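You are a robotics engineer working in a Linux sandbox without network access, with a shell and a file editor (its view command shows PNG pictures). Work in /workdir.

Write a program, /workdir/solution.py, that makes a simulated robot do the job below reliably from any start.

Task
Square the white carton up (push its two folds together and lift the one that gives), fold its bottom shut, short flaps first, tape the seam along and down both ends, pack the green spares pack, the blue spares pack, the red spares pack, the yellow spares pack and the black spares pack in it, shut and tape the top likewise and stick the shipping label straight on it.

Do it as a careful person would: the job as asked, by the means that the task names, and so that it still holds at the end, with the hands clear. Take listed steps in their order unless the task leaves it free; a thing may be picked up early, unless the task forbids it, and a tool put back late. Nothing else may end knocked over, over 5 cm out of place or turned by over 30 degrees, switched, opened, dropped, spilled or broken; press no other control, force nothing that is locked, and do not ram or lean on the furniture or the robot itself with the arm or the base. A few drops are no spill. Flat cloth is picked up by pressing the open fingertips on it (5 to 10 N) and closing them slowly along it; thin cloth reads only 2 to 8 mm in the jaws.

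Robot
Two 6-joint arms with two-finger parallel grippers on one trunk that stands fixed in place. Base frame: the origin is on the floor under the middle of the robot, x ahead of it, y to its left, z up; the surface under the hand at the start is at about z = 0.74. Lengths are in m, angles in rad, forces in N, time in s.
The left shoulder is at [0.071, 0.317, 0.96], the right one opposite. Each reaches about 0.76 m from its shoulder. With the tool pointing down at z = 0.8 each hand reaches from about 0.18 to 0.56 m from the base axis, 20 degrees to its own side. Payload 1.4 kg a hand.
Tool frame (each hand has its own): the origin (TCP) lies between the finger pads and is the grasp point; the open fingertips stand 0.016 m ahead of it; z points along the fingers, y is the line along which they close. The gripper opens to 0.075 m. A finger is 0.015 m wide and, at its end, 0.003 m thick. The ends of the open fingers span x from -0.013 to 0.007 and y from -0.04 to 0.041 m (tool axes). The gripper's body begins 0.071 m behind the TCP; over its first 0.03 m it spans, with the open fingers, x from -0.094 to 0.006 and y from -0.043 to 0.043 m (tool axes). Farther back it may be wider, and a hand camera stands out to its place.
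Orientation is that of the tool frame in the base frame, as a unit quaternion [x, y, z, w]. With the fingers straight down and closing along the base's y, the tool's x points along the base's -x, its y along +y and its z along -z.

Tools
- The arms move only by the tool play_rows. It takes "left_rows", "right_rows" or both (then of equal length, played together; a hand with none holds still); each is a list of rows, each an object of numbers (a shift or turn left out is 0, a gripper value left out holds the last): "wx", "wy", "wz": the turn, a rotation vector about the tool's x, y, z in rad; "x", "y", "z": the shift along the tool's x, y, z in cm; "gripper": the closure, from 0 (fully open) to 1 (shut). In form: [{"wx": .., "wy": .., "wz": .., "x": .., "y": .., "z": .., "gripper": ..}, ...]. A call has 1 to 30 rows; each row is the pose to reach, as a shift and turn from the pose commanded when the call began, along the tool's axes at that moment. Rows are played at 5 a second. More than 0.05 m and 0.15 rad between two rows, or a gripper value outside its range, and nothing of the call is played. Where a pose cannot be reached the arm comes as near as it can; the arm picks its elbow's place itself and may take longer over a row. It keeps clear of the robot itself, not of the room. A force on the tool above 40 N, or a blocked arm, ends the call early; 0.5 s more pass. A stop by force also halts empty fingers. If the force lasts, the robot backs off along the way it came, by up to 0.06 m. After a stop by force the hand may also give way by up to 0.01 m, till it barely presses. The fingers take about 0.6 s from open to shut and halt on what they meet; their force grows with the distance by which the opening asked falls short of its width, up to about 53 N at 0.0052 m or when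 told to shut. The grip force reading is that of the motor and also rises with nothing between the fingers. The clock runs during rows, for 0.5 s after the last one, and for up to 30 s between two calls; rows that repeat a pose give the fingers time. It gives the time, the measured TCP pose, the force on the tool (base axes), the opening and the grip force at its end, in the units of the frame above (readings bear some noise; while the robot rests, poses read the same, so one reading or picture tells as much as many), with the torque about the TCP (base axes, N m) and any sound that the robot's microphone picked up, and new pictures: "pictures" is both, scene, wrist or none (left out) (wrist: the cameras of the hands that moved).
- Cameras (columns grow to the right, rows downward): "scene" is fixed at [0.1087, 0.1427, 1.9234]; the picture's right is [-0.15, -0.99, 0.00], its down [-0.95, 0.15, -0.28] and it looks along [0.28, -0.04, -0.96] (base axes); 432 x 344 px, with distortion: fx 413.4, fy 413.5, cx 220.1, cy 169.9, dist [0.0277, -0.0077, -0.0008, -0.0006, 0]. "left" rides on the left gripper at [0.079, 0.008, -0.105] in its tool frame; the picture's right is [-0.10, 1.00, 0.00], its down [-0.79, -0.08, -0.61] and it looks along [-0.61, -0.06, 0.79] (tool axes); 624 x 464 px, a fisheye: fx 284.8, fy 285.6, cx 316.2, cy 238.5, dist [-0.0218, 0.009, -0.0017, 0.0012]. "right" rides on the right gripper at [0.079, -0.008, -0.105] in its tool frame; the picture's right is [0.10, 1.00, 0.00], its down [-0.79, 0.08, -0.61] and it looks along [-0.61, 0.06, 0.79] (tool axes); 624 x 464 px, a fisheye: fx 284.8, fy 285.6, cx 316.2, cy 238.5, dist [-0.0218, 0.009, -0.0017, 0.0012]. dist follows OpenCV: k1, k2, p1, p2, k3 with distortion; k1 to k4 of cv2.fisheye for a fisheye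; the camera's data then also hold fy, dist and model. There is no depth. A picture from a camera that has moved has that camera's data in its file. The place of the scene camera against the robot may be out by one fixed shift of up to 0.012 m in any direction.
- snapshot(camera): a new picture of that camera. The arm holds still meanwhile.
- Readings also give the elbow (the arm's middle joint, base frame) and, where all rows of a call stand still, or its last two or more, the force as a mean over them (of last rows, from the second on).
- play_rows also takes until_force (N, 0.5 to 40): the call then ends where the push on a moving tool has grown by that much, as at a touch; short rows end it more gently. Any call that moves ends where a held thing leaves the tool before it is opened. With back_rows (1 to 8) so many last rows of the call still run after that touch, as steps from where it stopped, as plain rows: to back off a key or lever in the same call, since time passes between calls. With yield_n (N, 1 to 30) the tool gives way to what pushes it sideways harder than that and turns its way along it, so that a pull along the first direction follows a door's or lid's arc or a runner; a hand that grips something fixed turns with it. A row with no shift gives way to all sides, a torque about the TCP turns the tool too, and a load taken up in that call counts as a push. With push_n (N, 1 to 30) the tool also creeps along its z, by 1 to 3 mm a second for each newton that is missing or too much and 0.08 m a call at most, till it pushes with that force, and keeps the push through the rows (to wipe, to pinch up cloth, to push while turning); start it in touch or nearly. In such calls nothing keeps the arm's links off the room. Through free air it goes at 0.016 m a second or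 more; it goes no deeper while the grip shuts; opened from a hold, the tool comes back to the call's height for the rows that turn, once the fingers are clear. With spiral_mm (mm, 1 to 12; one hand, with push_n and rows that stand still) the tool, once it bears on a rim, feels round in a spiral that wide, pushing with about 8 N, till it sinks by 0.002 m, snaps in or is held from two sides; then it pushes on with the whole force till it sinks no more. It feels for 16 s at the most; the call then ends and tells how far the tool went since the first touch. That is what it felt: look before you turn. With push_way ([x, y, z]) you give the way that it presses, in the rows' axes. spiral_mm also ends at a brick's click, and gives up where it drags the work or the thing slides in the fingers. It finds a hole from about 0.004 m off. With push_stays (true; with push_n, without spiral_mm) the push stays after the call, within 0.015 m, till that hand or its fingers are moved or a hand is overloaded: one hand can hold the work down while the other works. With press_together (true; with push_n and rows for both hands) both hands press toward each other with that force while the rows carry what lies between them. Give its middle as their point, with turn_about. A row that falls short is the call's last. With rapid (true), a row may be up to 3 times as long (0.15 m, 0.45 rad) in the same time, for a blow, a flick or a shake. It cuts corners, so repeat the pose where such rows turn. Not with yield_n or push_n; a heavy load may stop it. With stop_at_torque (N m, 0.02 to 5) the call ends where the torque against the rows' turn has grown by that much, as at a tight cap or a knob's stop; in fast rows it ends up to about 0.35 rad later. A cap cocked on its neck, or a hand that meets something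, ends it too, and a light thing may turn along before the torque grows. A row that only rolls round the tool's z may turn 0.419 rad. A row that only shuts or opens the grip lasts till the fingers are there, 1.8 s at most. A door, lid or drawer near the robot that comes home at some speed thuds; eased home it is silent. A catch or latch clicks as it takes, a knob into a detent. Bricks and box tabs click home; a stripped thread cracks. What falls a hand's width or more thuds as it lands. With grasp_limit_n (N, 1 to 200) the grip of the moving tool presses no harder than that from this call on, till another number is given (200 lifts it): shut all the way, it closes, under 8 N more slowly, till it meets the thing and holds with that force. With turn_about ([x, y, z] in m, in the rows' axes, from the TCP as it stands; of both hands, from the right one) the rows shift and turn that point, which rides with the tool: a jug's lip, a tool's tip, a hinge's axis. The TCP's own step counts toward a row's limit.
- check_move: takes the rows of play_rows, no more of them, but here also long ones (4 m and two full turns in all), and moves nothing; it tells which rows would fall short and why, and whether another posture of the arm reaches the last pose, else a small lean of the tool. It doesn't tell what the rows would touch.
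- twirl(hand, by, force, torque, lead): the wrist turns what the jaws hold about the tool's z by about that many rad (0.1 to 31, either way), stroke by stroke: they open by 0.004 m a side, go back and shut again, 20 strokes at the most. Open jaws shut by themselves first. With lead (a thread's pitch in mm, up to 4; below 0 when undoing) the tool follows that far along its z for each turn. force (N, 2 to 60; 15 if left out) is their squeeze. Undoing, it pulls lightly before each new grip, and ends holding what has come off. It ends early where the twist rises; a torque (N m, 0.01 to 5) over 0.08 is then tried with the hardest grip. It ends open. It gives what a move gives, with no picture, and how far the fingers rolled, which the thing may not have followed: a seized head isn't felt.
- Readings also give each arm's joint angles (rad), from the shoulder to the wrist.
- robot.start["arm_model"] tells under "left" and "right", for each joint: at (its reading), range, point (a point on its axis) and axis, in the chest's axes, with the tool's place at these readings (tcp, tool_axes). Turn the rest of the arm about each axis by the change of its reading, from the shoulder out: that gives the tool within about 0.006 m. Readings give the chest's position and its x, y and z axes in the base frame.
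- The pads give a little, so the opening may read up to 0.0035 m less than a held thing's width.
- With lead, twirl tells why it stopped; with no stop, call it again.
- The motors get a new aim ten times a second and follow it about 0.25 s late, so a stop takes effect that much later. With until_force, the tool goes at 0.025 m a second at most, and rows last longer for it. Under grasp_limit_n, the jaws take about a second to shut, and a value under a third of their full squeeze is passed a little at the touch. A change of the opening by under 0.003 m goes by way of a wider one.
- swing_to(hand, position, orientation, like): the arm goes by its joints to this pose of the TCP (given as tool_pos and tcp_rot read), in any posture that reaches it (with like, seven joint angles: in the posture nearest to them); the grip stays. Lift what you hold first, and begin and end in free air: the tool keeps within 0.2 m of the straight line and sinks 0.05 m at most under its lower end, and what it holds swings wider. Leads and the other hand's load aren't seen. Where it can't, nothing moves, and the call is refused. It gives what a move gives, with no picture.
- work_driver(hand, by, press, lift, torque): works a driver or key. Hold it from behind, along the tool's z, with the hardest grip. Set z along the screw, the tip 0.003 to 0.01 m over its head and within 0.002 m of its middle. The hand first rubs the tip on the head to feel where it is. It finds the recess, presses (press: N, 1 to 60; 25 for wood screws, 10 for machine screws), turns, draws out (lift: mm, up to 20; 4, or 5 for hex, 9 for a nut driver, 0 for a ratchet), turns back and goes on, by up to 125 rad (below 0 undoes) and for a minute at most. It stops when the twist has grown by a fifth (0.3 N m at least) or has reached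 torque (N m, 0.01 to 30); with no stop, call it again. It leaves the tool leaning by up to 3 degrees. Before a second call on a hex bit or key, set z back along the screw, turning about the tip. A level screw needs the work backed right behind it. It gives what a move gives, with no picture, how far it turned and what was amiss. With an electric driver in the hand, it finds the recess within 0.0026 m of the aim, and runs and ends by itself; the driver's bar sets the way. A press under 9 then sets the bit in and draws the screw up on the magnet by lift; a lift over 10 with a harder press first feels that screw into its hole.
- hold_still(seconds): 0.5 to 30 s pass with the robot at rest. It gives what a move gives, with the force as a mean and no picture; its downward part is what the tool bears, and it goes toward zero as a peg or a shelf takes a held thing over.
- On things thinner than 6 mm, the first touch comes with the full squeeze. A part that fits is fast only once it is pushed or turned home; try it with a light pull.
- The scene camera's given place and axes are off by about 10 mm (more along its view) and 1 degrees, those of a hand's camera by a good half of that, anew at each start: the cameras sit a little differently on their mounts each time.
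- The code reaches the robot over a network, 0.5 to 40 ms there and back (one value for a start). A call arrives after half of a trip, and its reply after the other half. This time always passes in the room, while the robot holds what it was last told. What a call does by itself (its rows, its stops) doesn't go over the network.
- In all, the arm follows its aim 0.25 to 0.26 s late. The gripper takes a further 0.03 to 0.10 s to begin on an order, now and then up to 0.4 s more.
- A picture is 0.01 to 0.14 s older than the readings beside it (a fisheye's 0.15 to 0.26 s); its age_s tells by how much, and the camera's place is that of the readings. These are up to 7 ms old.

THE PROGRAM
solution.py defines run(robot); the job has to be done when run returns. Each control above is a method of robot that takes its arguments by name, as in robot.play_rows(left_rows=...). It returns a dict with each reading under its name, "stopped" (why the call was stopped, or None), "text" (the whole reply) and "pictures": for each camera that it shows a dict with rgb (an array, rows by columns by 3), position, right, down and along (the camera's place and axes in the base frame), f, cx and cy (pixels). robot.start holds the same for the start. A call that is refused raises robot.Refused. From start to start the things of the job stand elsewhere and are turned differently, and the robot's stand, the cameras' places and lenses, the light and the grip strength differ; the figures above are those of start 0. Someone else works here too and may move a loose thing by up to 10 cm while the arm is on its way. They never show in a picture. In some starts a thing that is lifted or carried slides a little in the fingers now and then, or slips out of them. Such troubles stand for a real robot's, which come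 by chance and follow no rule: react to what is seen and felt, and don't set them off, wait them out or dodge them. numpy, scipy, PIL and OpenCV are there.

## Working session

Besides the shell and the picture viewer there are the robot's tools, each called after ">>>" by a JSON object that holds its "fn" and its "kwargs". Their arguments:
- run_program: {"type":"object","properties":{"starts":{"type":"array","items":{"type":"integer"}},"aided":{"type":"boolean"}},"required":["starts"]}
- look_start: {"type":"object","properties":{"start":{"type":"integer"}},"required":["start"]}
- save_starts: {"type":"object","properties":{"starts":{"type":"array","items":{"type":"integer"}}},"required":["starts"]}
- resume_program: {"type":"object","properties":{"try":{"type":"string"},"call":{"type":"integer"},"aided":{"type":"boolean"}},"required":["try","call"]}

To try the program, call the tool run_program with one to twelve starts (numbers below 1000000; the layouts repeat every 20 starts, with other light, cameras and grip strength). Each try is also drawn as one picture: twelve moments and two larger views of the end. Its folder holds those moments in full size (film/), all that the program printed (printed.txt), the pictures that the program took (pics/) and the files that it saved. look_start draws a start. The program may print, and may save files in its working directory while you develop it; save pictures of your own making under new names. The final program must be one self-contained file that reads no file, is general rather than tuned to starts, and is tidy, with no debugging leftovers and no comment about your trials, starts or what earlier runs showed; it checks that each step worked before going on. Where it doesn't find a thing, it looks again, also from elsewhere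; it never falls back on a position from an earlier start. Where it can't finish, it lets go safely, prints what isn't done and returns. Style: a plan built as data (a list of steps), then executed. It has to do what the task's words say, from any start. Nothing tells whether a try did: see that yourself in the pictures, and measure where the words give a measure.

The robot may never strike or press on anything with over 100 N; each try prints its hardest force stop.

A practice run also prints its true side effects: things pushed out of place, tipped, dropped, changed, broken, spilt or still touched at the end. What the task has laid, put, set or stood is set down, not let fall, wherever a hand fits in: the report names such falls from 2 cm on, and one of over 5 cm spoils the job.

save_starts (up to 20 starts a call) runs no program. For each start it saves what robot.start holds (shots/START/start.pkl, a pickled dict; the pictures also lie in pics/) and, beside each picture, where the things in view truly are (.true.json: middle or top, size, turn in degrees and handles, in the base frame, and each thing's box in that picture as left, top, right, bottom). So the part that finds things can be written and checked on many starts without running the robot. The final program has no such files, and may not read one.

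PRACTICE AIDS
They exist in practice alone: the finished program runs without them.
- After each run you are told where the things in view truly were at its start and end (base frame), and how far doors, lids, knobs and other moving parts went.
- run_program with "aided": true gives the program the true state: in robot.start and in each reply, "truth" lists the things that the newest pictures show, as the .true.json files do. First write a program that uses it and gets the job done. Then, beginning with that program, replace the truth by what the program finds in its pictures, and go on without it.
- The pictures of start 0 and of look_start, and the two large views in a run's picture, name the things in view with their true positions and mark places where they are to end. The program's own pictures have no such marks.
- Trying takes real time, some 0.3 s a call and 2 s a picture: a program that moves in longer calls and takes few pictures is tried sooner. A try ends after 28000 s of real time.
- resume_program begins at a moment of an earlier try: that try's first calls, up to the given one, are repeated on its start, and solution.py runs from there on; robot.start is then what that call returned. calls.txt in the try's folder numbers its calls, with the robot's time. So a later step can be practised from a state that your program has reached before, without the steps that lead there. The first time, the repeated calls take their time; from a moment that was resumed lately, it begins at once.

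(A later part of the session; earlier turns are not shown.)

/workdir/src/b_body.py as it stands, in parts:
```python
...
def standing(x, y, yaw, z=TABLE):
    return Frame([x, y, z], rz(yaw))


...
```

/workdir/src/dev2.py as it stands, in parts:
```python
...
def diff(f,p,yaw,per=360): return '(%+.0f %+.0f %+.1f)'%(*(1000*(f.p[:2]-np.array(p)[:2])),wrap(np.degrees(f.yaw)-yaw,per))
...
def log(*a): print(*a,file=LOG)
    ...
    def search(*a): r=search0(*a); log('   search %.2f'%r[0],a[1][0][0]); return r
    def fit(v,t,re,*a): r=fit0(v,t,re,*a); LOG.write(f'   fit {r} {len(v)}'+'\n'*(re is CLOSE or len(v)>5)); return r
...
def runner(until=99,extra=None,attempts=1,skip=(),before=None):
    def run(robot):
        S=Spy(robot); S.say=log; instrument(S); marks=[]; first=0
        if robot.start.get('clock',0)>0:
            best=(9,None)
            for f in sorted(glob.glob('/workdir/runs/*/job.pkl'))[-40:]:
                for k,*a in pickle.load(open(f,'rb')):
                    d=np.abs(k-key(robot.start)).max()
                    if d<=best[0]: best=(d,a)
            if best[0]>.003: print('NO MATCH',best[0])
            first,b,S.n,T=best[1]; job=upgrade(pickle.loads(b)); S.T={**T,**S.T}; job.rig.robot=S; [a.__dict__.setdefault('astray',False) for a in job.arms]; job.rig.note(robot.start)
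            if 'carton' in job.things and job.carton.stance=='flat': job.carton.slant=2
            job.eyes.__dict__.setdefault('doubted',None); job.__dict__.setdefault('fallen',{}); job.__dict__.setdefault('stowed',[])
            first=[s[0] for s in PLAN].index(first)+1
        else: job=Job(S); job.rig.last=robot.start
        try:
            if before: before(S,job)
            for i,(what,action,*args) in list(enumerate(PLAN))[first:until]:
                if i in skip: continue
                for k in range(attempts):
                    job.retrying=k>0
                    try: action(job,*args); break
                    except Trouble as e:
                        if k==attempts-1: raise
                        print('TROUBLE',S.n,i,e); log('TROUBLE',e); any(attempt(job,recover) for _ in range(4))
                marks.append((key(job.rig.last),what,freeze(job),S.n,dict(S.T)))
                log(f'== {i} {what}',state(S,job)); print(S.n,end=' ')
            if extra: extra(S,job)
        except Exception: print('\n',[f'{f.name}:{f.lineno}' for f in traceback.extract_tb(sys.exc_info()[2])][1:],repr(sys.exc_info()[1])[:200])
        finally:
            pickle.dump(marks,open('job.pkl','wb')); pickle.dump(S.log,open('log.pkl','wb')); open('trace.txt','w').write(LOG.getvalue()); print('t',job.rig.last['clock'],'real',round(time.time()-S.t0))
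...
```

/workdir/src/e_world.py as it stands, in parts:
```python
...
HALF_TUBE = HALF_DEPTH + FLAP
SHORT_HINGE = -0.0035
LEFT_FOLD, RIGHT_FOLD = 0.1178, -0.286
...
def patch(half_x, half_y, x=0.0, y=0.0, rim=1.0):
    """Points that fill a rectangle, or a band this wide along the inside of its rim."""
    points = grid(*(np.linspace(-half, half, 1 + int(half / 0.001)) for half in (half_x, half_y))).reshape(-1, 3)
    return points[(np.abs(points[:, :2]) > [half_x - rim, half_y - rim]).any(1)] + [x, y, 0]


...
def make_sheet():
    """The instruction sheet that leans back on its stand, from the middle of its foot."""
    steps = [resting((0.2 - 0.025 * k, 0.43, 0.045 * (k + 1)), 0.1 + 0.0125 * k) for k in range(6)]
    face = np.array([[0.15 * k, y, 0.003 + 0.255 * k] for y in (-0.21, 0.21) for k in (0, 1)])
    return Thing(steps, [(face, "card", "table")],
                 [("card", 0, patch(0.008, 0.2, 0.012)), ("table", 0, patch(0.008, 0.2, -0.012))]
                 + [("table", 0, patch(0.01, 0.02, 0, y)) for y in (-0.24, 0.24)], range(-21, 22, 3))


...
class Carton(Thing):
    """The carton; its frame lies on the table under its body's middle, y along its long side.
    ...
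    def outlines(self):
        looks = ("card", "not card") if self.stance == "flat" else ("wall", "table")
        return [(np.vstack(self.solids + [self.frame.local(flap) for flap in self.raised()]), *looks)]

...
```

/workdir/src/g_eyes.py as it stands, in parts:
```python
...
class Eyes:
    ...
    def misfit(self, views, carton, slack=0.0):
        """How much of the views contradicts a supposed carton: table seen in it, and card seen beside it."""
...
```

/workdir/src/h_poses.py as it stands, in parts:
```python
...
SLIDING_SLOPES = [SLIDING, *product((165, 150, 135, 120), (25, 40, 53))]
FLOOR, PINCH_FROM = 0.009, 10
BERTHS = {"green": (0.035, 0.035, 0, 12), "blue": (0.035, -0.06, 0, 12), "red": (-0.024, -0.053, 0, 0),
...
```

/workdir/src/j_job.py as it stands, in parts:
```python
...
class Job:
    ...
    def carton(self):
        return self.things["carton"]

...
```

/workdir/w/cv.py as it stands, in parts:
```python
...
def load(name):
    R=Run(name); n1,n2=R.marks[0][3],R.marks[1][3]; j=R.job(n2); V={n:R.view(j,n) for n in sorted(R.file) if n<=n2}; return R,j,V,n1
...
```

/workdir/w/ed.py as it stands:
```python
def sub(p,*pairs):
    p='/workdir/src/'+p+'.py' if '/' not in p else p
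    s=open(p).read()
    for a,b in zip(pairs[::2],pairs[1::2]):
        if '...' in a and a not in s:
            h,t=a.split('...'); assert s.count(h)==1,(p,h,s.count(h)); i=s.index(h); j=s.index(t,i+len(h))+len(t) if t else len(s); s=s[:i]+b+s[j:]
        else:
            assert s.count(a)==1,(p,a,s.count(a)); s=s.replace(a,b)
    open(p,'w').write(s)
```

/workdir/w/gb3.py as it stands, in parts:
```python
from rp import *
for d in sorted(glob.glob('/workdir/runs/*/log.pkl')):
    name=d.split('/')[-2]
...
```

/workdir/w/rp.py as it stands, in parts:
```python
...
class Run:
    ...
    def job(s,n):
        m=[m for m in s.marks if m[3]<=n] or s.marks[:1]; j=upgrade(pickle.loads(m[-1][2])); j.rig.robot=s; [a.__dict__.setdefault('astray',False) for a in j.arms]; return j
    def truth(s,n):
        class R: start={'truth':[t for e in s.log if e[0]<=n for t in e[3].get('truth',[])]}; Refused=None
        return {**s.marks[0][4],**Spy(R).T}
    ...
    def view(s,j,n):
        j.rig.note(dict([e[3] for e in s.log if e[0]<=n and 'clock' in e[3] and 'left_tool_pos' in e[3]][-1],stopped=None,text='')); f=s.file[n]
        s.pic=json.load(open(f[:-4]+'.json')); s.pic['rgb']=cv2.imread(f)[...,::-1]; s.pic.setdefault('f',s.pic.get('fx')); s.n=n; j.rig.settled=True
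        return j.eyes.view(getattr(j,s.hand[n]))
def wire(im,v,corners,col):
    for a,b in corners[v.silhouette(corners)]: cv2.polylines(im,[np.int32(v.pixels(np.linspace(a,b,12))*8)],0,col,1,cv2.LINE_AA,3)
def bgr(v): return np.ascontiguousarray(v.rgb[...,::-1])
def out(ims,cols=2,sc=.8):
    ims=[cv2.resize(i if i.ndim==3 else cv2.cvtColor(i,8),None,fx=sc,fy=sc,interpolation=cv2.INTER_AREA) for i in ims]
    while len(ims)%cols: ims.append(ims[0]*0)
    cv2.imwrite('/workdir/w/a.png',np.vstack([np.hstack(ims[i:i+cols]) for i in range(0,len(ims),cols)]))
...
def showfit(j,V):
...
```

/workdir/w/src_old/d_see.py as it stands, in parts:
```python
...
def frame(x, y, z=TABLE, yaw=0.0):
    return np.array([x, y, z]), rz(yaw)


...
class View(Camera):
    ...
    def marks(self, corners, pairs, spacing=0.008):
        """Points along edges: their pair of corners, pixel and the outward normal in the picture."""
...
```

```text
 ['tip_over:131', 'locate:124', 'find_carton:155'] Trouble('the carton is not to be seen as it should be (on flaps)')
t 580.6 real 811

start 110: the program ran to its end; ended at 1354 s after 670 calls; force stops 0; side effects: none; picture: runs/110_start110/film.png
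truly, at the start (base frame, m): spares pack middle [0.359, 0.288, 0.76], turned -14.0 degrees; white carton inside top [0.334, 0.088, 0.828], turned -105.0 degrees; spares pack middle [0.606, 0.267, 0.756], turned -89.0 degrees; spares pack middle [0.566, 0.017, 0.753], turned -98.0 degrees; spares pack middle [0.275, 0.375, 0.755], turned 42.0 degrees; spares pack middle [0.641, 0.06, 0.752], turned 118.0 degrees; shipping label middle [0.45, -0.461, 0.815], turned -114.0 degrees; white carton left bottom flap middle [0.299, 0.133, 0.749], turned to 0.0 degrees (shut 90.0, open 0.0); white carton back bottom flap middle [0.242, -0.064, 0.752], turned to 0.0 degrees (shut 90.0, open 0.0); white carton back wall middle [0.333, -0.088, 0.752], turned to 178.0 degrees (shut 90.0, open 0.0); white carton left wall middle [0.386, 0.11, 0.749], turned to 2.0 degrees (shut 90.0, open 0.0); white carton front bottom flap middle [0.287, 0.1, 0.742], turned to 0.0 degrees (shut 90.0, open 0.0); white carton back top flap middle [0.423, -0.113, 0.752], turned to 0.0 degrees (shut 90.0, open 0.0); white carton left top flap middle [0.473, 0.086, 0.749], turned to 0.0 degrees (shut 90.0, open 0.0); white carton front top flap middle [0.468, 0.051, 0.742], turned to 0.0 degrees (shut 90.0, open 0.0); red tape gun middle [0.414, -0.306, 0.769], turned 2.0 degrees
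truly, at the end (base frame, m): white carton middle [0.515, 0.003, 0.792], turned -92.0 degrees; shipping label middle [0.383, 0.004, 0.845], turned -4.0 degrees; red tape gun middle [0.42, -0.309, 0.769], turned 2.0 degrees; white carton right wall middle [0.424, -0.12, 0.792], turned to 87.8 degrees (shut 90.0, open 0.0); white carton left wall middle [0.431, 0.124, 0.792], turned to 87.8 degrees (shut 90.0, open 0.0); label feeder middle [0.473, -0.471, 0.777], turned -114.0 degrees; white carton right top flap middle [0.424, -0.076, 0.839], turned to 89.9 degrees (shut 90.0, open 0.0); white carton left top flap middle [0.432, 0.081, 0.839], turned to 89.9 degrees (shut 90.0, open 0.0); white carton back top flap middle [0.384, 0.0, 0.843], turned to 90.2 degrees (shut 90.0, open 0.0); white carton back wall middle [0.341, 0.002, 0.792], turned to 92.2 degrees (shut 90.0, open 0.0); white carton front top flap middle [0.472, 0.004, 0.843], turned to 90.1 degrees (shut 90.0, open 0.0)
truly, parts that move: white carton left bottom flap turns from 90 (shut) to 0 (open) degrees: 0 at the start, -0.6 to 132.5 on the way, 89.7 at the end; white carton back bottom flap turns from 90 (shut) to 0 (open) degrees: 0 at the start, -0.5 to 90.3 on the way, 90 at the end; white carton back wall turns from 90 (shut) to 0 (open) degrees: 178 at the start, 45.9 to 178 on the way, 92.2 at the end; white carton left wall turns from 90 (shut) to 0 (open) degrees: 2 at the start, 2 to 104.3 on the way, 87.8 at the end; white carton front bottom flap turns from 90 (shut) to 0 (open) degrees: 0 at the start, -0.8 to 90.3 on the way, 90 at the end; white carton back top flap turns from 90 (shut) to 0 (open) degrees: 0 at the start, 0 to 90.3 on the way, 90.2 at the end; white carton left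 top flap turns from 90 (shut) to 0 (open) degrees: 0 at the start, -0.6 to 124.7 on the way, 89.9 at the end; white carton front top flap turns from 90 (shut) to 0 (open) degrees: 0 at the start, -5.4 to 90.3 on the way, 90.1 at the end
54 75 86 TROUBLE 93 3 the move was stopped: stopped in row 3 (left hand): the held thing left the tool; the commanded pose is now the measured one
TROUBLE 179 3 the red is not in the left hand
199 250 261 274 287 316 357 368 379 TROUBLE 387 12 the move was stopped: stopped in row 3 (left hand): the held thing left the tool; the commanded pose is now the measured one
413 429 447 TROUBLE 471 15 the move was stopped: stopped in row 11 (left hand): the held thing left the tool; the commanded pose is now the measured one
495 513 526 539 567 607 618 628 646 655 669 670 t 1354.3 real 1421

start 111: the program ran to its end; ended at 1182 s after 595 calls; force stops 1, the hardest at 40 N; side effects: none; picture: runs/110_start111/film.png
truly, at the start (base frame, m): white carton middle [0.387, 0.027, 0.742], turned -76.0 degrees; spares pack middle [0.529, 0.239, 0.76], turned -45.0 degrees; white carton inside top [0.343, 0.016, 0.828], turned -76.0 degrees; spares pack middle [0.365, 0.226, 0.756], turned -71.0 degrees; spares pack middle [0.519, 0.378, 0.753], turned 66.0 degrees; spares pack middle [0.413, 0.315, 0.755], turned 174.0 degrees; spares pack middle [0.635, 0.281, 0.752], turned 71.0 degrees; shipping label middle [0.52, -0.524, 0.815], turned -98.0 degrees; white carton back bottom flap middle [0.338, -0.161, 0.752], turned to 0.0 degrees (shut 90.0, open 0.0); white carton front bottom flap middle [0.296, 0.004, 0.742], turned to 0.0 degrees (shut 90.0, open 0.0); white carton left bottom flap middle [0.291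, 0.039, 0.749], turned to 0.0 degrees (shut 90.0, open 0.0); white carton left wall middle [0.378, 0.061, 0.749], turned to 2.0 degrees (shut 90.0, open 0.0); white carton back wall middle [0.429, -0.138, 0.752], turned to 178.0 degrees (shut 90.0, open 0.0); white carton left top flap middle [0.465, 0.083, 0.749], turned to 0.0 degrees (shut 90.0, open 0.0); white carton front top flap middle [0.478, 0.05, 0.742], turned to 0.0 degrees (shut 90.0, open 0.0); white carton back top flap middle [0.52, -0.114, 0.752], turned to 0.0 degrees (shut 90.0, open 0.0)
truly, at the end (base frame, m): white carton middle [0.509, 0.002, 0.792], turned -92.0 degrees; shipping label middle [0.382, 0.008, 0.845], turned -4.0 degrees; red tape gun middle [0.475, -0.36, 0.769], turned 2.0 degrees; white carton right wall middle [0.417, -0.12, 0.792], turned to 87.8 degrees (shut 90.0, open 0.0); white carton left wall middle [0.426, 0.124, 0.792], turned to 87.8 degrees (shut 90.0, open 0.0); white carton right top flap middle [0.417, -0.077, 0.839], turned to 89.9 degrees (shut 90.0, open 0.0); white carton left top flap middle [0.426, 0.08, 0.839], turned to 89.9 degrees (shut 90.0, open 0.0); white carton back top flap middle [0.378, 0.0, 0.843], turned to 90.1 degrees (shut 90.0, open 0.0); white carton back wall middle [0.335, 0.002, 0.792], turned to 92.2 degrees (shut 90.0, open 0.0); label feeder middle [0.545, -0.528, 0.777], turned -98.0 degrees; white carton front top flap middle [0.466, 0.003, 0.843], turned to 90.1 degrees (shut 90.0, open 0.0)
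truly, parts that move: white carton back bottom flap turns from 90 (shut) to 0 (open) degrees: 0 at the start, 0 to 90.3 on the way, 90 at the end; white carton front bottom flap turns from 90 (shut) to 0 (open) degrees: 0 at the start, 0 to 90.3 on the way, 90 at the end; white carton left bottom flap turns from 90 (shut) to 0 (open) degrees: 0 at the start, -0.8 to 136.1 on the way, 89.7 at the end; white carton left wall turns from 90 (shut) to 0 (open) degrees: 2 at the start, 2 to 104.2 on the way, 87.8 at the end; white carton back wall turns from 90 (shut) to 0 (open) degrees: 178 at the start, 45.4 to 178 on the way, 92.2 at the end; white carton left top flap turns from 90 (shut) to 0 (open) degrees: 0 at the start, -0.2 to 115 on the way, 89.9 at the end; white carton front top flap turns from 90 (shut) to 0 (open) degrees: 0 at the start, -2.6 to 90.3 on the way, 90.1 at the end; white carton back top flap turns from 90 (shut) to 0 (open) degrees: 0 at the start, 0 to 90.3 on the way, 90.1 at the end
55 74 TROUBLE 81 2 the gun is not in the right hand
Trouble: the move was stopped: stopped in row 1 (right hand): the held thing left the tool; the commanded pose is now the measured one.
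101 TROUBLE 128 3 the red is not in the left hand
TROUBLE 137 3 the red was not where it had been
149 TROUBLE 162 4 the move was stopped: stopped in row 3 (left hand): the force on the tool passed its limit at 40 N (the readings are from after the stop); the commanded pose is now the measured one
215 226 239 252 281 320 331 342 361 378 396 413 439 452 465 493 531 542 552 570 579 594 595 t 1182.3 real 1269

start 112: the program ran to its end; ended at 1252 s after 702 calls; force stops 0; side effects: ship carton back top is still touched; ship carton front top is still touched; picture: runs/110_start112/film.png
truly, at the start (base frame, m): white carton middle [0.443, 0.034, 0.742], turned -104.0 degrees; spares pack middle [0.336, 0.244, 0.76], turned -137.0 degrees; white carton inside top [0.4, 0.045, 0.828], turned -104.0 degrees; spares pack middle [0.618, 0.227, 0.756], turned -146.0 degrees; spares pack middle [0.673, 0.117, 0.753], turned -49.0 degrees; spares pack middle [0.508, 0.221, 0.755], turned -60.0 degrees; spares pack middle [0.475, 0.342, 0.752], turned -31.0 degrees; shipping label middle [0.563, -0.516, 0.815], turned -123.0 degrees; white carton back bottom flap middle [0.311, -0.108, 0.752], turned to 0.0 degrees (shut 90.0, open 0.0); white carton right bottom flap middle [0.306, -0.143, 0.745], turned to -0.0 degrees (shut 90.0, open 0.0); white carton front bottom flap middle [0.352, 0.057, 0.742], turned to 0.0 degrees (shut 90.0, open 0.0); white carton left bottom flap middle [0.364, 0.09, 0.749], turned to 0.0 degrees (shut 90.0, open 0.0); white carton back wall middle [0.402, -0.13, 0.752], turned to 178.0 degrees (shut 90.0, open 0.0); white carton left wall middle [0.452, 0.069, 0.749], turned to 2.0 degrees (shut 90.0, open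 0.0); white carton back top flap middle [0.493, -0.153, 0.752], turned to 0.0 degrees (shut 90.0, open 0.0); white carton front top flap middle [0.534, 0.012, 0.742], turned to 0.0 degrees (shut 90.0, open 0.0)
truly, at the end (base frame, m): white carton middle [0.56, -0.101, 0.792], turned -93.0 degrees; shipping label middle [0.563, -0.516, 0.815], turned -123.0 degrees; white carton left top flap middle [0.479, -0.022, 0.839], turned to 89.9 degrees (shut 90.0, open 0.0); white carton left wall middle [0.479, 0.022, 0.792], turned to 87.8 degrees (shut 90.0, open 0.0); white carton back top flap middle [0.43, -0.101, 0.843], turned to 90.0 degrees (shut 90.0, open 0.0); white carton front top flap middle [0.517, -0.099, 0.843], turned to 90.2 degrees (shut 90.0, open 0.0); white carton back wall middle [0.386, -0.099, 0.792], turned to 92.2 degrees (shut 90.0, open 0.0); white carton right top flap middle [0.468, -0.179, 0.839], turned to 89.9 degrees (shut 90.0, open 0.0); white carton right wall middle [0.467, -0.222, 0.792], turned to 87.8 degrees (shut 90.0, open 0.0); red tape gun middle [0.358, -0.518, 0.769], turned -101.0 degrees; label feeder middle [0.585, -0.53, 0.777], turned -123.0 degrees; carton leaflet middle [0.832, -0.065, 0.873], turned -88.0 degrees
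truly, parts that move: white carton back bottom flap turns from 90 (shut) to 0 (open) degrees: 0 at the start, 0 to 90.3 on the way, 90 at the end; white carton right bottom flap turns from 90 (shut) to 0 (open) degrees: -0 at the start, -0 to 136.1 on the way, 89.7 at the end; white carton front bottom flap turns from 90 (shut) to 0 (open) degrees: 0 at the start, 0 to 90.3 on the way, 90 at the end; white carton left bottom flap turns from 90 (shut) to 0 (open) degrees: 0 at the start, -0.6 to 133.7 on the way, 89.7 at the end; white carton back wall turns from 90 (shut) to 0 (open) degrees: 178 at the start, 45 to 178 on the way, 92.2 at the end; white carton left wall turns from 90 (shut) to 0 (open) degrees: 2 at the start, 2 to 104.6 on the way, 87.8 at the end; white carton back top flap turns from 90 (shut) to 0 (open) degrees: 0 at the start, 0 to 90.3 on the way, 90 at the end; white carton front top flap turns from 90 (shut) to 0 (open) degrees: 0 at the start, -2 to 90.3 on the way, 90.2 at the end
55 74 85 156 208 219 233 246 275 316 327 338 358 374 392 409 426 439 452 480 TROUBLE 483 20 the carton has crept out of the tape gun's reach
TROUBLE 563 20 the tape does not cover the seam and both ends
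TROUBLE 585 20 the carton has crept out of the tape gun's reach
TROUBLE 624 20 the carton has crept out of the tape gun's reach
TROUBLE 663 20 the carton has crept out of the tape gun's reach

 ['tape_seam:323'] Trouble("the carton has crept out of the tape gun's reach")
t 1252.1 real 1356

start 113: the program ran to its end; ended at 1076 s after 543 calls; force stops 0; side effects: none; picture: runs/110_start113/film.png
truly, at the start (base frame, m): white carton middle [0.348, 0.044, 0.742], turned -70.0 degrees; spares pack middle [0.398, 0.254, 0.76], turned 84.0 degrees; white carton inside top [0.306, 0.029, 0.828], turned -70.0 degrees; spares pack middle [0.274, 0.279, 0.756], turned -115.0 degrees; spares pack middle [0.511, 0.389, 0.753], turned 78.0 degrees; spares pack middle [0.374, 0.421, 0.755], turned 114.0 degrees; spares pack middle [0.534, 0.289, 0.752], turned 71.0 degrees; shipping label middle [0.424, -0.53, 0.815], turned -91.0 degrees; white carton front bottom flap middle [0.259, 0.012, 0.742], turned to 0.0 degrees (shut 90.0, open 0.0); white carton left bottom flap middle [0.251, 0.047, 0.749], turned to 0.0 degrees (shut 90.0, open 0.0); white carton back bottom flap middle [0.317, -0.148, 0.752], turned to 0.0 degrees (shut 90.0, open 0.0); white carton left wall middle [0.336, 0.077, 0.749], turned to 2.0 degrees (shut 90.0, open 0.0); white carton back wall middle [0.405, -0.116, 0.752], turned to 178.0 degrees (shut 90.0, open 0.0); white carton left top flap middle [0.42, 0.108, 0.749], turned to 0.0 degrees (shut 90.0, open 0.0); white carton front top flap middle [0.436, 0.076, 0.742], turned to 0.0 degrees (shut 90.0, open 0.0); white carton back top flap middle [0.494, -0.084, 0.752], turned to 0.0 degrees (shut 90.0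, open 0.0)
truly, at the end (base frame, m): white carton middle [0.511, 0.004, 0.792], turned -91.0 degrees; shipping label middle [0.389, -0.001, 0.845], turned 0.0 degrees; red tape gun middle [0.362, -0.357, 0.769], turned 3.0 degrees; white carton right wall middle [0.421, -0.119, 0.792], turned to 88.1 degrees (shut 90.0, open 0.0); white carton left wall middle [0.426, 0.124, 0.792], turned to 88.1 degrees (shut 90.0, open 0.0); white carton right top flap middle [0.421, -0.076, 0.839], turned to 89.9 degrees (shut 90.0, open 0.0); white carton left top flap middle [0.427, 0.081, 0.839], turned to 89.9 degrees (shut 90.0, open 0.0); label feeder middle [0.45, -0.531, 0.777], turned -91.0 degrees; white carton back top flap middle [0.38, 0.001, 0.843], turned to 90.2 degrees (shut 90.0, open 0.0); white carton back wall middle [0.337, 0.002, 0.792], turned to 91.9 degrees (shut 90.0, open 0.0); white carton front top flap middle [0.468, 0.005, 0.843], turned to 90.1 degrees (shut 90.0, open 0.0)
truly, parts that move: white carton front bottom flap turns from 90 (shut) to 0 (open) degrees: 0 at the start, 0 to 90.3 on the way, 90 at the end; white carton left bottom flap turns from 90 (shut) to 0 (open) degrees: 0 at the start, 0 to 132.1 on the way, 89.7 at the end; white carton back bottom flap turns from 90 (shut) to 0 (open) degrees: 0 at the start, 0 to 90.3 on the way, 90 at the end; white carton left wall turns from 90 (shut) to 0 (open) degrees: 2 at the start, 2 to 104.1 on the way, 88.1 at the end; white carton back wall turns from 90 (shut) to 0 (open) degrees: 178 at the start, 46.7 to 178 on the way, 91.9 at the end; white carton left top flap turns from 90 (shut) to 0 (open) degrees: 0 at the start, -0.4 to 124.7 on the way, 89.9 at the end; white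 carton front top flap turns from 90 (shut) to 0 (open) degrees: 0 at the start, -2.3 to 90.3 on the way, 90.1 at the end; white carton back top flap turns from 90 (shut) to 0 (open) degrees: 0 at the start, 0 to 90.3 on the way, 90.2 at the end
55 73 84 115 160 171 184 197 225 266 277 288 308 325 341 358 385 398 411 439 480 491 501 519 528 542 543 t 1076.4 real 1209
```

```bash
cd /workdir/w; cat dry2.out | cut -c1-200; cat tw.py; echo; python tw.py 110_start103 222 276 zzz | cut -c1-170 | head -60
```

```text
0:p(37,15,17) s(42,0,0) t(42,0,0) b(47,-8,4) p(44,8,0) t(47,-10,0) l(42,0,0) G(52,-36,-130) spare 0.036 DONE sim 895 calls 348 cpu 23
   slide:162 r box -0.003
1:p(36,5,1) s(42,0,0) t(42,0,0) b(47,-8,4) p(44,8,0) t(47,-10,0) l(42,0,0) G(26,-37,-100) spare 0.058 DONE sim 861 calls 335 cpu 18
   slide:162 r box -0.003
2:p(39,28,21) s(42,8,0) t(40,4,0) b(47,-4,10) p(44,8,0) t(47,-8,4) l(48,8,0) G(49,-39,60) spare 0.002 DONE sim 892 calls 344 cpu 40
   clamp:109 r hit 0.001; clamp:111 r hit 0.002; clamp:111 l m -0.022; slide:162 l m 0.004; slide:162 r box 0.0
3:p(35,19,1) s(44,4,0) t(42,0,0) b(47,-8,4) p(44,8,0) t(47,-10,0) l(48,8,0) G(23,-22,-90) spare 0.051 DONE sim 842 calls 321 cpu 24
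   slide:162 r box 0.0; peel_label:16 r hit -0.007
4:p(40,9,0) s(42,0,0) t(42,0,0) b(47,-8,4) p(44,8,0) t(47,-10,0) l(42,0,0) G(31,-33,-100) spare 0.037 DONE sim 859 calls 330 cpu 24
   slide:162 r box -0.003
5:p(41,13,-11) s(42,0,0) t(42,0,0) b(47,-8,4) p(44,8,0) t(47,-10,0) l(36,0,0) G(56,-30,-90) spare 0.016 DONE sim 846 calls 324 cpu 36
   
6:p(39,21,19) s(42,0,0) t(42,0,0) b(43,-6,4) p(42,8,0) t(47,-10,0) l(42,4,0) G(31,-24,-100) spare 0.018 DONE sim 894 calls 350 cpu 46
   roll:281 r hit 0.002; slide:162 r box -0.017; peel_label:16 r hit -0.004
7:p(45,14,2) s(42,0,0) t(42,0,0) b(47,-8,4) p(44,8,0) t(47,-10,0) l(42,0,0) G(34,-30,-80) spare 0.022 [14 28s sim 65] [20 22s sim 88] DONE sim 889 calls 330 cpu 178
   slide:162 r box -0.003; peel_label:16 r hit -0.009
8: [2 106s sim 14] [3 61s sim 46]p(50,19,0) s(44,4,0) t(42,0,0) b(47,-8,4) p(44,8,0) t(47,-10,0) l(42,0,0) G(32,-25,-70) spare 0.022 [9 20s sim 90] DONE sim 922 calls 345 cpu 247
   slide:162 r box -0.003; peel_label:16 r hit -0.008
9: [3 18s sim 30]p(34,23,-2) s(44,4,0) t(40,0,0) b(43,-6,4) p(44,8,0) t(45,-8,0) l(42,8,0) G(23,-19,-70) spare 0.023 DONE sim 882 calls 337 cpu 135
   clamp:111 r hit -0.003; unclamp:116 r hit -0.01; roll:281 r hit 0.0; clamp:109 r hit -0.001; slide:162 r box -0.026; peel_label:16 r hit 0.001
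10: [3 31s sim 147]p(38,7,-15) s(42,0,0) t(42,0,0) b(47,-8,4) p(44,8,0) t(47,-10,0) l(42,0,0) G(25,-30,-80) spare 0.038 DONE sim 944 calls 365 cpu 65
   slide:162 r box -0.003; peel_label:16 r hit -0.008
11:p(39,3,15) s(42,0,0) t(42,0,0) b(47,-8,4) p(44,8,0) t(47,-10,0) l(42,0,0) G(37,-39,-100) spare 0.035 DONE sim 857 calls 337 cpu 42
   slide:162 r box -0.003
12: [3 18s sim 117]p(44,3,-14) s(42,0,0) t(42,0,0) b(47,-8,4) p(44,8,0) t(47,-10,0) l(42,0,0) G(40,-40,-110) spare 0.037 DONE sim 903 calls 355 cpu 45
   slide:162 r box -0.003
13:p(35,4,20) s(40,0,0) t(42,0,0) b(45,-8,4) p(44,8,0) t(45,-10,0) l(42,0,0) G(26,-37,-100) spare 0.046 DONE sim 840 calls 332 cpu 45
   slide:162 r box -0.003; peel_label:16 r hit -0.009
14: [3 30s sim 130]p(40,5,7) s(42,0,0) t(42,0,0) b(47,-8,4) p(44,8,0) t(47,-10,0) l(42,0,0) G(44,-39,-110) spare 0.038 DONE sim 963 calls 376 cpu 62
   unclamp:116 l hit 0.003; slide:162 r box -0.003
15: [2 35s sim 12]p(41,30,-1) s(44,4,0) t(42,0,0) b(47,-4,10) p(44,8,0) t(47,-10,0) l(45,8,0) G(29,-19,-80) spare 0.021 DONE sim 865 calls 324 cpu 77
   slide:162 r box -0.021
16: [2 15s sim 13] [3 31s sim 206]p(48,16,20) s(44,4,0) t(42,0,0) b(47,-8,4) p(44,8,0) t(47,-10,0) l(42,0,0) G(32,-25,-70) spare 0.022 DONE sim 1024 calls 391 cpu 79
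   slide:162 r box -0.003
17:p(39,6,9) s(42,0,0) t(42,0,0) b(47,-8,4) p(44,8,0) t(47,-10,0) l(42,0,0) G(44,-36,-120) spare 0.035 DONE sim 851 calls 334 cpu 41
   slide:162 r box -0.003
18:p(35,9,0) s(42,0,0) t(42,0,0) b(47,-8,4) p(44,8,0) t(47,-10,0) l(42,0,0) G(26,-33,-100) spare 0.060 DONE sim 848 calls 326 cpu 39
   slide:162 r box -0.003
19:p(40,14,0) s(42,0,0) t(42,0,0) b(47,-4,10) p(44,8,0) t(47,-10,0) l(36,0,0) G(29,-30,-90) spare 0.038 DONE sim 830 calls 322 cpu 38
   
"""trace with truth of walls: tw.py run from to [names]"""
import sys,pickle,glob,re
d=sorted(glob.glob(f'/workdir/runs/{sys.argv[1]}*'))[-1]
L=pickle.load(open(d+'/log.pkl','rb')); tr={}
for l in open(d+'/trace.txt'):
    m=re.match(r'#(\d+) t=(.*)',l)
    if m: tr[int(m[1])]=re.sub(r'\[ +','[',re.sub(' +',' ',m[2]))[:150]
only=sys.argv[4] if len(sys.argv)>4 else ''
last={}
for n,nm,kw,r in L:
    if int(sys.argv[2])<=n<=int(sys.argv[3]):
        T={t['name'].replace('white carton ',''):t for t in r.get('truth',[])}
        now={''.join(w[0] for w in k.split()):'%.0f'%abs(t['now']) for k,t in sorted(T.items()) if 'now' in t and only in k}
        if 'inside' in T: now['in']='%s %.0f'%(T['inside']['top'],T['inside']['yaw']+90)
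        if 'shipping label' in T and only=='lab': t=T['shipping label']; now['lab']='%s %.0f t%.0f'%(t['centre'],t['yaw'],t.get('tilt',0))
        ch={k:v for k,v in now.items() if last.get(k)!=v}; last.update(now)
        if n in tr or ch: print(n,tr.get(n,nm),'|',*[f'{k}={v}' for k,v in ch.items()])

222 413 hold_seam:256 L e[-7 4 -7] F[-2 1 25] w74.9 m0.43 R e[2 -4 -3] F[1 0 -2] w0.0 m0.40  | in=[0.476, -0.031, 0.921] 8
223 416 tape_seam:320 R e[-1 1 -1] F[0 0 2] w0.0 m0.39  |
227 423 take:68 R e[-2 1 -1] F[2 0 0] w47.0 m0.56  |
230 426 take:70 R e[-4 -2 -1] F[0 -1 1] w47.0 m0.44  |
231 427 take:72 R e[-1 -1 -1] F[-1 -1 5] w21.8 m0.44  |
232 429 take:75 R e[3 -1 0] F[0 0 -6] w21.8 m0.48  |
233 435 tape_seam:328 R e[-5 1 -5] F[-4 -2 -5] w21.6 m0.69  |
236 439 tape_seam:330 R e[-5 1 -6] F[0 1 -1] w21.6 m0.36  |
237 440 roll:281 R e[-6 5 -5] F[-1 -6 -1] w21.6 m0.32 L e[-6 0 -6] F[-3 5 24] w74.9 m0.43  | in=[0.477, -0.031, 0.921] 8
239 450 roll:281 R e[-1 -6 -9] F[1 -2 4] w21.6 m0.53 L e[-6 4 -7] F[-3 1 25] w74.9 m0.43  |
242 454 tape_seam:337 L e[-1 0 0] F[4 -1 1] w74.9 m0.37  | in=[0.468, -0.027, 0.921] 6
244 459 stand_by:275 L e[-2 0 -2] F[4 1 2] w0.0 m0.61  |
245 play_rows | in=[0.446, -0.02, 0.921] 8
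246 468 tape_seam:339 R e[-4 20 -32] F[-3 -8 -4] w21.6 m0.53  |
247 473 tape_seam:340 L e[1 1 0] F[0 1 3] w0.0 m0.60  | in=[0.445, -0.02, 0.921] 8
248 474 tape_seam:341 L e[3 3 -2] F[0 3 22] w0.0 m0.72  | in=[0.446, -0.02, 0.921] 8
249 play_rows | in=[0.447, -0.02, 0.921] 8
250 483 roll:281 R e[-3 -6 2] F[0 0 -4] w21.6 m0.28 L e[4 3 -1] F[-2 4 22] w0.0 m0.72  | in=[0.448, -0.02, 0.921] 8
251 484 tape_seam:343 L e[2 1 -1] F[0 -1 -2] w0.0 m0.60  | in=[0.448, -0.019, 0.921] 9
252 489 stand_by:275 L e[-2 0 0] F[1 0 2] w0.0 m0.59  | in=[0.468, -0.002, 0.921] 10
253 492 tape_seam:345 R e[0 1 4] F[-3 -8 -4] w21.6 m0.34  | in=[0.468, -0.013, 0.921] 8
254 play_rows | in=[0.309, -0.008, 0.921] -61
255 500 put:91 R e[-13 -8 1] F[-2 -1 0] w21.8 m0.48  |
256 502 put:93 R e[0 0 0] F[1 0 -4] w21.6 m0.47 stopped in row 4 (right hand): the force on the tool changed by as much as was asked; the commanded pose n |
258 504 put:96 R e[-2 1 0] F[0 1 2] w46.8 m0.47  |
259 505 put:97 R e[4 1 0] F[0 0 -2] w46.8 m0.57  |
262 512 locate:124 L e[0 -1 -3] F[-1 0 2] w0.0 m0.26 R e[-3 1 -1] F[-2 3 0] w46.8 m0.38  |
266 515 locate:124 L e[1 1 1] F[-3 -2 0] w0.0 m0.41 R e[0 -2 1] F[-2 1 0] w46.8 m0.34  |
271 525 locate:124 R e[-1 -1 -3] F[1 2 1] w46.8 m0.44  |
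273 537 locate:124 L e[0 -1 -4] F[1 1 2] w0.0 m0.24  |
```

```bash
cd /workdir/w; python tw.py 110_start109 157 178 zzz | cut -c1-140 | awk 'NR<14 || /#17[0-9] t=/'; grep -c misfit ../runs/110_start109/trace.txt;  grep "#168 misfit" ../runs/110_start109/trace.txt | sort -k6 -n | head -5
```

```text
158 312 clamp:109 L e[-2 0 -2] F[0 0 2] w59.9 m0.40 R e[-2 -1 -2] F[0 1 2] w59.9 m0.19  |
162 314 clamp:111 L e[-3 -2 -1] F[0 10 1] w59.9 m0.36 R e[-2 2 0] F[0 -8 2] w59.9 m0.15  |
163 319 tip_over:141 L e[3 -2 1] F[-3 6 -1] w59.9 m0.21 R e[2 2 -1] F[-4 -5 0] w59.9 m0.32  |
164 321 unclamp:116 L e[2 -2 -1] F[-2 -1 1] w59.9 m0.15 R e[2 -1 3] F[-4 1 1] w59.9 m0.39  |
165 322 locate:124 L e[2 1 -3] F[1 2 0] w59.9 m0.51 R e[1 0 -2] F[3 -2 0] w59.9 m0.41  |
169 331 locate:124 L e[1 5 -2] F[-2 0 0] w59.9 m0.25 R e[3 -2 1] F[-3 0 1] w59.9 m0.35  |
171 snapshot | in=[0.423, 0.037, 0.921] -2
175 348 locate:124 L e[1 1 -3] F[0 -2 1] w59.9 m0.25 R e[0 0 0] F[0 0 1] w59.9 m0.24  |
1365
   fit [48.] 2   #168 misfit 0.045 on flaps 85 [0.407 0.038] 7.5
   fit [60.] 2   #168 misfit 0.045 on flaps 100 [0.401 0.039] -10.3
   fit [60.] 2   #168 misfit 0.045 on flaps 80 [0.4  0.04] 10.5
   fit [61.] 2   #168 misfit 0.045 on flaps 74 [0.391 0.04 ] 13.9
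   fit [61.] 2   #168 misfit 0.045 on flaps 74 [0.391 0.04 ] 13.9
```

```bash
cd /workdir/w; cat > sf.py <<'E'
from rp import *
R=Run(sys.argv[1]); ns=[int(a) for a in sys.argv[3:]]; j=R.job(ns[0]); T=R.truth(ns[-1]+8)
j.things['carton']=Carton(standing(*T['inside']['top'][:2],rad(T['inside']['yaw']+90)),sys.argv[2])
V=[R.view(j,n) for n in ns]; print([round(j.eyes.misfit([v],j.carton),3) for v in V],[fit([v],[j.carton.but()],WIDE) for v in V],{a.hand:np.exp(c).round() for a,c in j.eyes.table_colours.items()})
out(showfit(j,V),2,.9)
E
python sf.py 110_start109 "on flaps" 167 168 171 172
```

```text
[np.float64(0.0), np.float64(0.081), np.float64(0.0), np.float64(0.116)] [array([60.]), array([50.]), array([70.]), array([67.])] {'left': array([126., 149., 133.], dtype=float32), 'right': array([127., 143., 124.], dtype=float32)}
```

View /workdir/w/a.png

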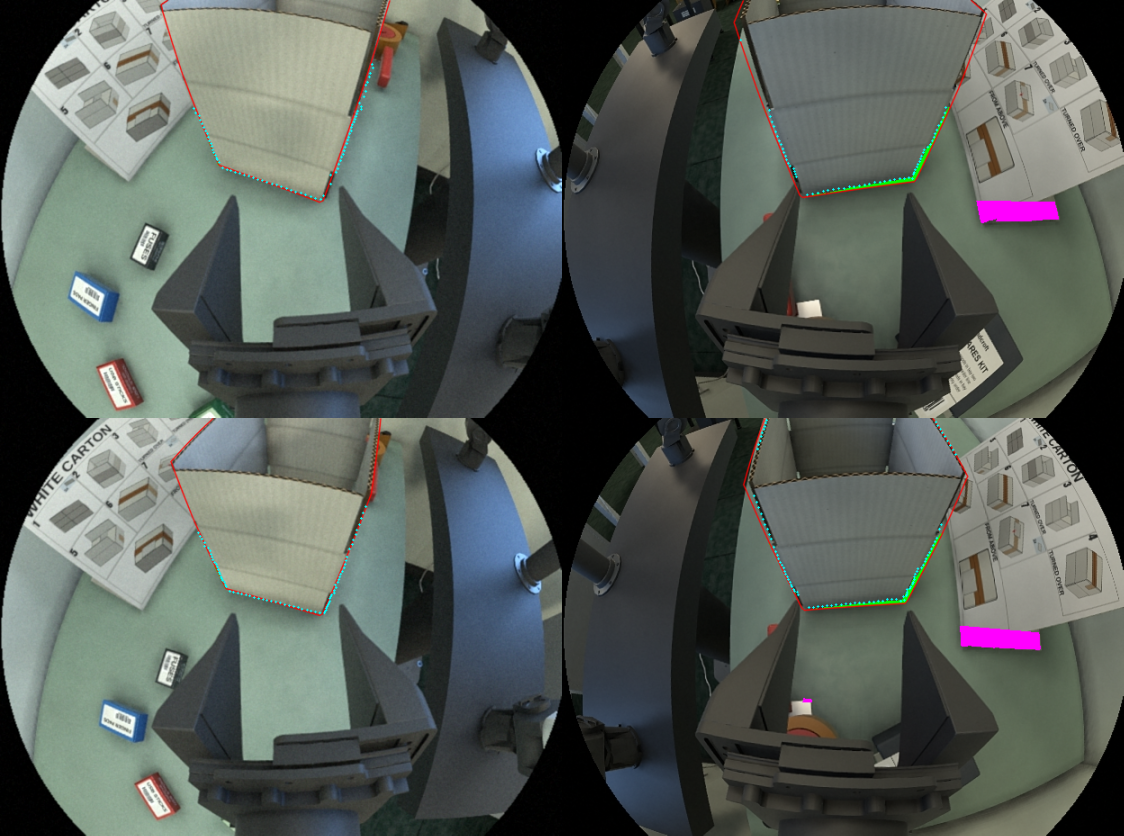

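```bash
cd /workdir/w; cat > sh.py <<'E'
from rp import *
import json
tru={}
for f in glob.glob('/workdir/shots/*/pics/*.true.json'):
    for t in (lambda x: x if isinstance(x,list) else x.get('things',x.get('truth',[])))(json.load(open(f))):
        if 'leaflet' in t['name']: tru[int(f.split('/')[3])%20]=t
for d in sorted(glob.glob('/workdir/runs/*/log.pkl'))[-110:]:
    name=d.split('/')[-2]; k=int(name.split('start')[1])%20
    if k not in tru:
        for e in pickle.load(open(d,'rb')):
            for t in e[3].get('truth',[]):
                if 'leaflet' in t['name']: tru[k]=t
by={}
for d in sorted(glob.glob('/workdir/runs/*/job.pkl'))[-110:]:
    name=d.split('/')[-2]; k=int(name.split('start')[1])%20
    m=pickle.load(open(d,'rb'))
    if len(m)<2 or m[0][3]>70: continue
    try: j=pickle.loads(m[1][2])
    except Exception as e: continue
    f=j.things['sheet'].frame
    by.setdefault(k,[]).append('%s(%.0f %.0f %.0f)'%(name.replace('_start','_'),*f.p[:2]*1000,np.degrees(f.yaw)))
for k in sorted(by): print(k,tru.get(k,{}).get('centre'),*by[k])
E
python sh.py; grep -n "search\|fit" ../runs/110_start109/trace.txt | head -30 | cut -c1-200
```

```text
0 [0.823, 0.046, 0.873] 090_40(725 43 2) 094_60(727 44 2) 102_80(724 43 2) 105_100(724 43 2)
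1 [0.702, -0.007, 0.873] 090_41(602 1 -5) 096_61(602 -1 -5) 102_81(602 -0 -5) 105_101(601 0 -5)
2 [0.737, 0.1, 0.873] 090_42(638 99 0) 094_62(637 99 0) 102_82(637 99 0) 105_102(638 100 0) 110_102(638 100 0)
3 [0.7, 0.064, 0.873] 090_43(603 66 -2) 094_63(603 66 -1) 102_83(603 66 -2) 105_103(604 67 -1) 110_103(604 66 -1)
4 [0.784, -0.005, 0.873] 090_44(683 -5 0) 094_64(684 -6 -0) 105_104(684 -5 -0)
5 [0.775, 0.091, 0.873] 090_45(680 37 3) 094_65(678 77 2) 096_65(678 73 2) 104_85(678 55 3) 105_105(676 55 3) 110_105(677 54 3)
6 [0.784, 0.095, 0.873] 090_46(685 96 -0) 094_66(686 96 -0) 105_106(685 97 -0)
7 [0.868, 0.086, 0.873] 090_47(771 91 -3) 094_67(771 91 -3) 096_67(772 90 -3) 104_87(771 90 -3) 105_107(772 92 -3)
8 [0.884, 0.095, 0.873] 092_48(786 95 -0) 096_68(786 96 0) 104_88(786 96 0) 105_88(787 96 0) 110_108(787 96 0)
9 [0.722, 0.015, 0.873] 092_49(626 31 -10) 096_69(626 31 -10) 104_89(625 31 -10) 110_109(636 89 -10)
10 [0.784, -0.005, 0.873] 092_50(688 -6 -0) 096_70(689 -5 -0) 102_90(687 -4 0) 110_110(689 -3 0)
11 [0.775, -0.029, 0.873] 092_51(678 -42 8) 096_71(679 -40 8) 104_91(678 -41 8) 110_111(679 -40 8)
12 [0.832, -0.065, 0.873] 092_52(734 -68 1) 096_72(734 -68 1) 104_92(734 -67 1) 110_112(733 -68 1)
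13 [0.668, -0.073, 0.873] 092_53(568 -83 4) 096_73(567 -83 4) 104_93(567 -83 4) 110_113(567 -83 4)
14 [0.837, -0.181, 0.873] 092_54(740 -179 -2)
15 [0.815, 0.122, 0.873] 082_35(716 127 -2) 084_35(716 127 -2) 092_55(715 127 -2) 093_55(715 127 -2) 096_75(716 127 -2) 102_95(715 127 -2) 104_95(716 128 -2) 105_95(715 127 -2) 110_95(716 127 -2)
16 [0.87, 0.151, 0.873] 082_36(773 158 -3) 084_36(773 158 -3) 092_56(773 157 -3) 102_96(773 158 -3)
17 [0.754, 0.081, 0.873] 084_37(657 80 1) 094_57(657 79 1) 096_57(658 81 1) 104_97(657 80 1)
18 [0.734, -0.005, 0.873] 084_38(634 -6 -0) 094_58(634 -6 -0) 102_98(634 -5 0) 104_98(634 -5 0)
19 [0.784, 0.045, 0.873] 092_59(687 44 -0) 102_99(685 45 -0)
19:   fit [1392.] 16
27:   search 0.91 card
28:   fit [528.] 20
29:   search 0.88 pale
30:   fit [142.] 20
31:   search 0.93 red
32:   fit [242.] 20
33:   search 0.72 green
34:   fit [446.] 20
35:   search 0.78 blue
36:   fit [420.] 20
37:   search 0.69 red
38:   fit [416.] 20
39:   search 0.75 yellow
40:   fit [259.] 20
41:   search 0.64 black
42:   fit [310.] 20
43:   search 0.82 table
46:   search 0.92 pale
47:   fit [46.] 1
48:   fit [1570.  574.  218.  283.  497.  415.  424.  276.  337.] 21
52:   search 0.73 red
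53:   fit [25.] 1
64:   search 0.80 green
65:   fit [42.] 1
74:   search 0.75 black
75:   fit [30.] 1
85:   fit [244.] 2   #113 misfit 0.000 flat 2 [0.335 0.227] -1.9
86:   fit [244.] 2   #113 misfit 0.000 flat 2 [0.335 0.227] -1.9
87:   fit [102.] 2   #113 misfit 0.003 tube 10 [0.332 0.229] -3.9
```

```bash
cd /workdir/w; cat > sh2.py <<'E'
from rp import *
def views(name):
    R=Run(name); j=R.job(76); n1=R.marks[1][3]
    return R,j,[R.view(j,n) for n in sorted(R.file) if n<=n1]
if __name__=='__main__':
  ims=[]
  for name in ('110_start109','110_start105'):
    R,j,V=views(name); s=j.things['sheet']
    m,f=search(V,s.pattern,(0.48,-0.3),(0.9,0.45),rad(s.yaws)); print(m,f.p,np.degrees(f.yaw),s.frame.p)
    for v in (V[0],V[1],V[-3]):
        im=bgr(v); wire(im,v,s.frame(s.outlines[0][0]),(0,0,255)); wire(im,v,f(s.outlines[0][0]),(255,0,0)); ims.append(im)
  out(ims,3,.7)
E
python sh2.py
```

```text
0.91784555 [0.636 0.093 0.74 ] -12.0 [0.636 0.089 0.74 ]
0.9124664 [0.681 0.027 0.74 ] 6.000000000000001 [0.677 0.054 0.74 ]
```

View /workdir/w/a.png

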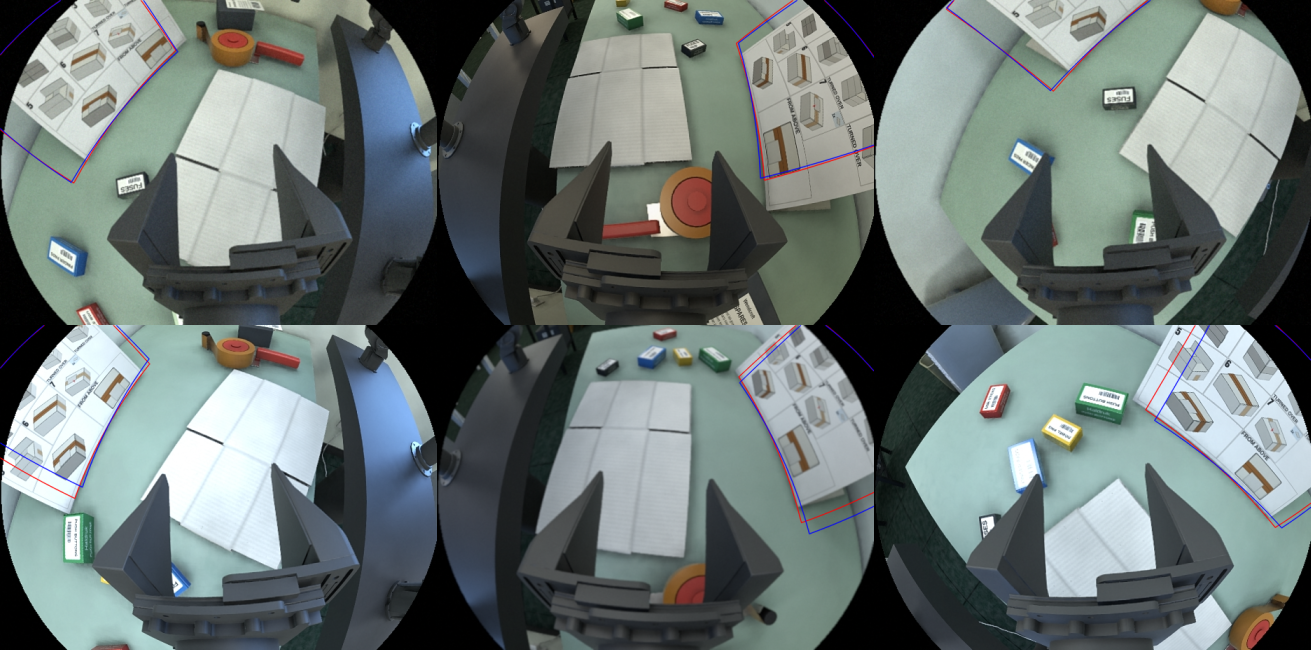

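```bash
cd /workdir/w; python - <<'E'
from ed import *
sub('e_world','''[("table", 0, patch(0.01, 0.02, 0, y)) for y in (-0.24, 0.24)], range(-21, 22, 3))''',
'''[(look, 0, patch(0.008, 0.015, 0.012, side * y)) for look, y in (("card", 0.19), ("table", 0.232)) for side in (1, -1)], range(-21, 22, 3))''',
'''SHORT_HINGE = -0.0035''','''SHORT_HINGE, FLOOR = -0.0035, 0.009''')
sub('h_poses','FLOOR, PINCH_FROM = 0.009, 10','PINCH_FROM = 10')
E
cat > sh3.py <<'E'
from sh2 import *
for name in '105_start100 105_start101 110_start102 110_start103 105_start104 110_start105 104_start85 090_start45 105_start106 105_start107 110_start108 110_start109 110_start110 110_start111 110_start112 110_start113 092_start54 110_start95 102_start96 104_start97 104_start98 102_start99'.split():
    R,j,V=views(name); s=make_sheet(); old=j.things['sheet'].frame
    m,f=search(V,s.pattern,(0.48,-0.3),(0.9,0.45),rad(s.yaws)); s.frame=f; n=fit(V,[s],CLOSE); print(name,'%.2f'%m,diff(f,old.p,np.degrees(old.yaw)),diff(s.frame,old.p,np.degrees(old.yaw)),n)
E
time python sh3.py
```

```text
105_start100 0.89 (+2 +5 -1.8) (-0 -0 -0.0) [1016.]
105_start101 0.95 (+5 +3 -0.9) (-0 -0 +0.0) [949.]
110_start102 0.96 (+1 +2 -0.4) (-0 +0 -0.0) [1060.]
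110_start103 0.94 (+2 +3 -1.6) (-0 +0 -0.0) [1125.]
105_start104 0.96 (-0 -1 +0.0) (+0 +0 -0.0) [1127.]
110_start105 0.87 (+4 +39 -2.6) (-1 +35 -0.0) [1116.]
104_start85 0.87 (+3 +38 -2.6) (-1 +35 -0.0) [1117.]Traceback (most recent call last):
  File "/workdir/w/sh3.py", line 3, in <module>
    R,j,V=views(name); s=make_sheet(); old=j.things['sheet'].frame
          ~~~~~^^^^^^
  File "/workdir/w/sh2.py", line 3, in views
    R=Run(name); j=R.job(76); n1=R.marks[1][3]
                   ~~~~~^^^^
  File "/workdir/w/rp.py", line 11, in job
    m=[m for m in s.marks if m[3]<=n] or s.marks[:1]; j=upgrade(pickle.loads(m[-1][2])); j.rig.robot=s; [a.__dict__.setdefault('astray',False) for a in j.arms]; return j
                                                        ~~~~~~~^^^^^^^^^^^^^^^^^^^^^^^^
  File "/workdir/src/dev2.py", line 38, in upgrade
    job.__dict__.setdefault('label_hold',None); job.__dict__.setdefault('blocked',[]); job.stowed=job.stowed if isinstance(job.stowed,dict) else dict(zip(PACKS,job.stowed)); t=job.things.get('table')
                                                                                                                           ^^^^^^^^^^
AttributeError: 'Job' object has no attribute 'stowed'

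real	0m13.027s
user	0m12.714s
sys	0m0.610s
```

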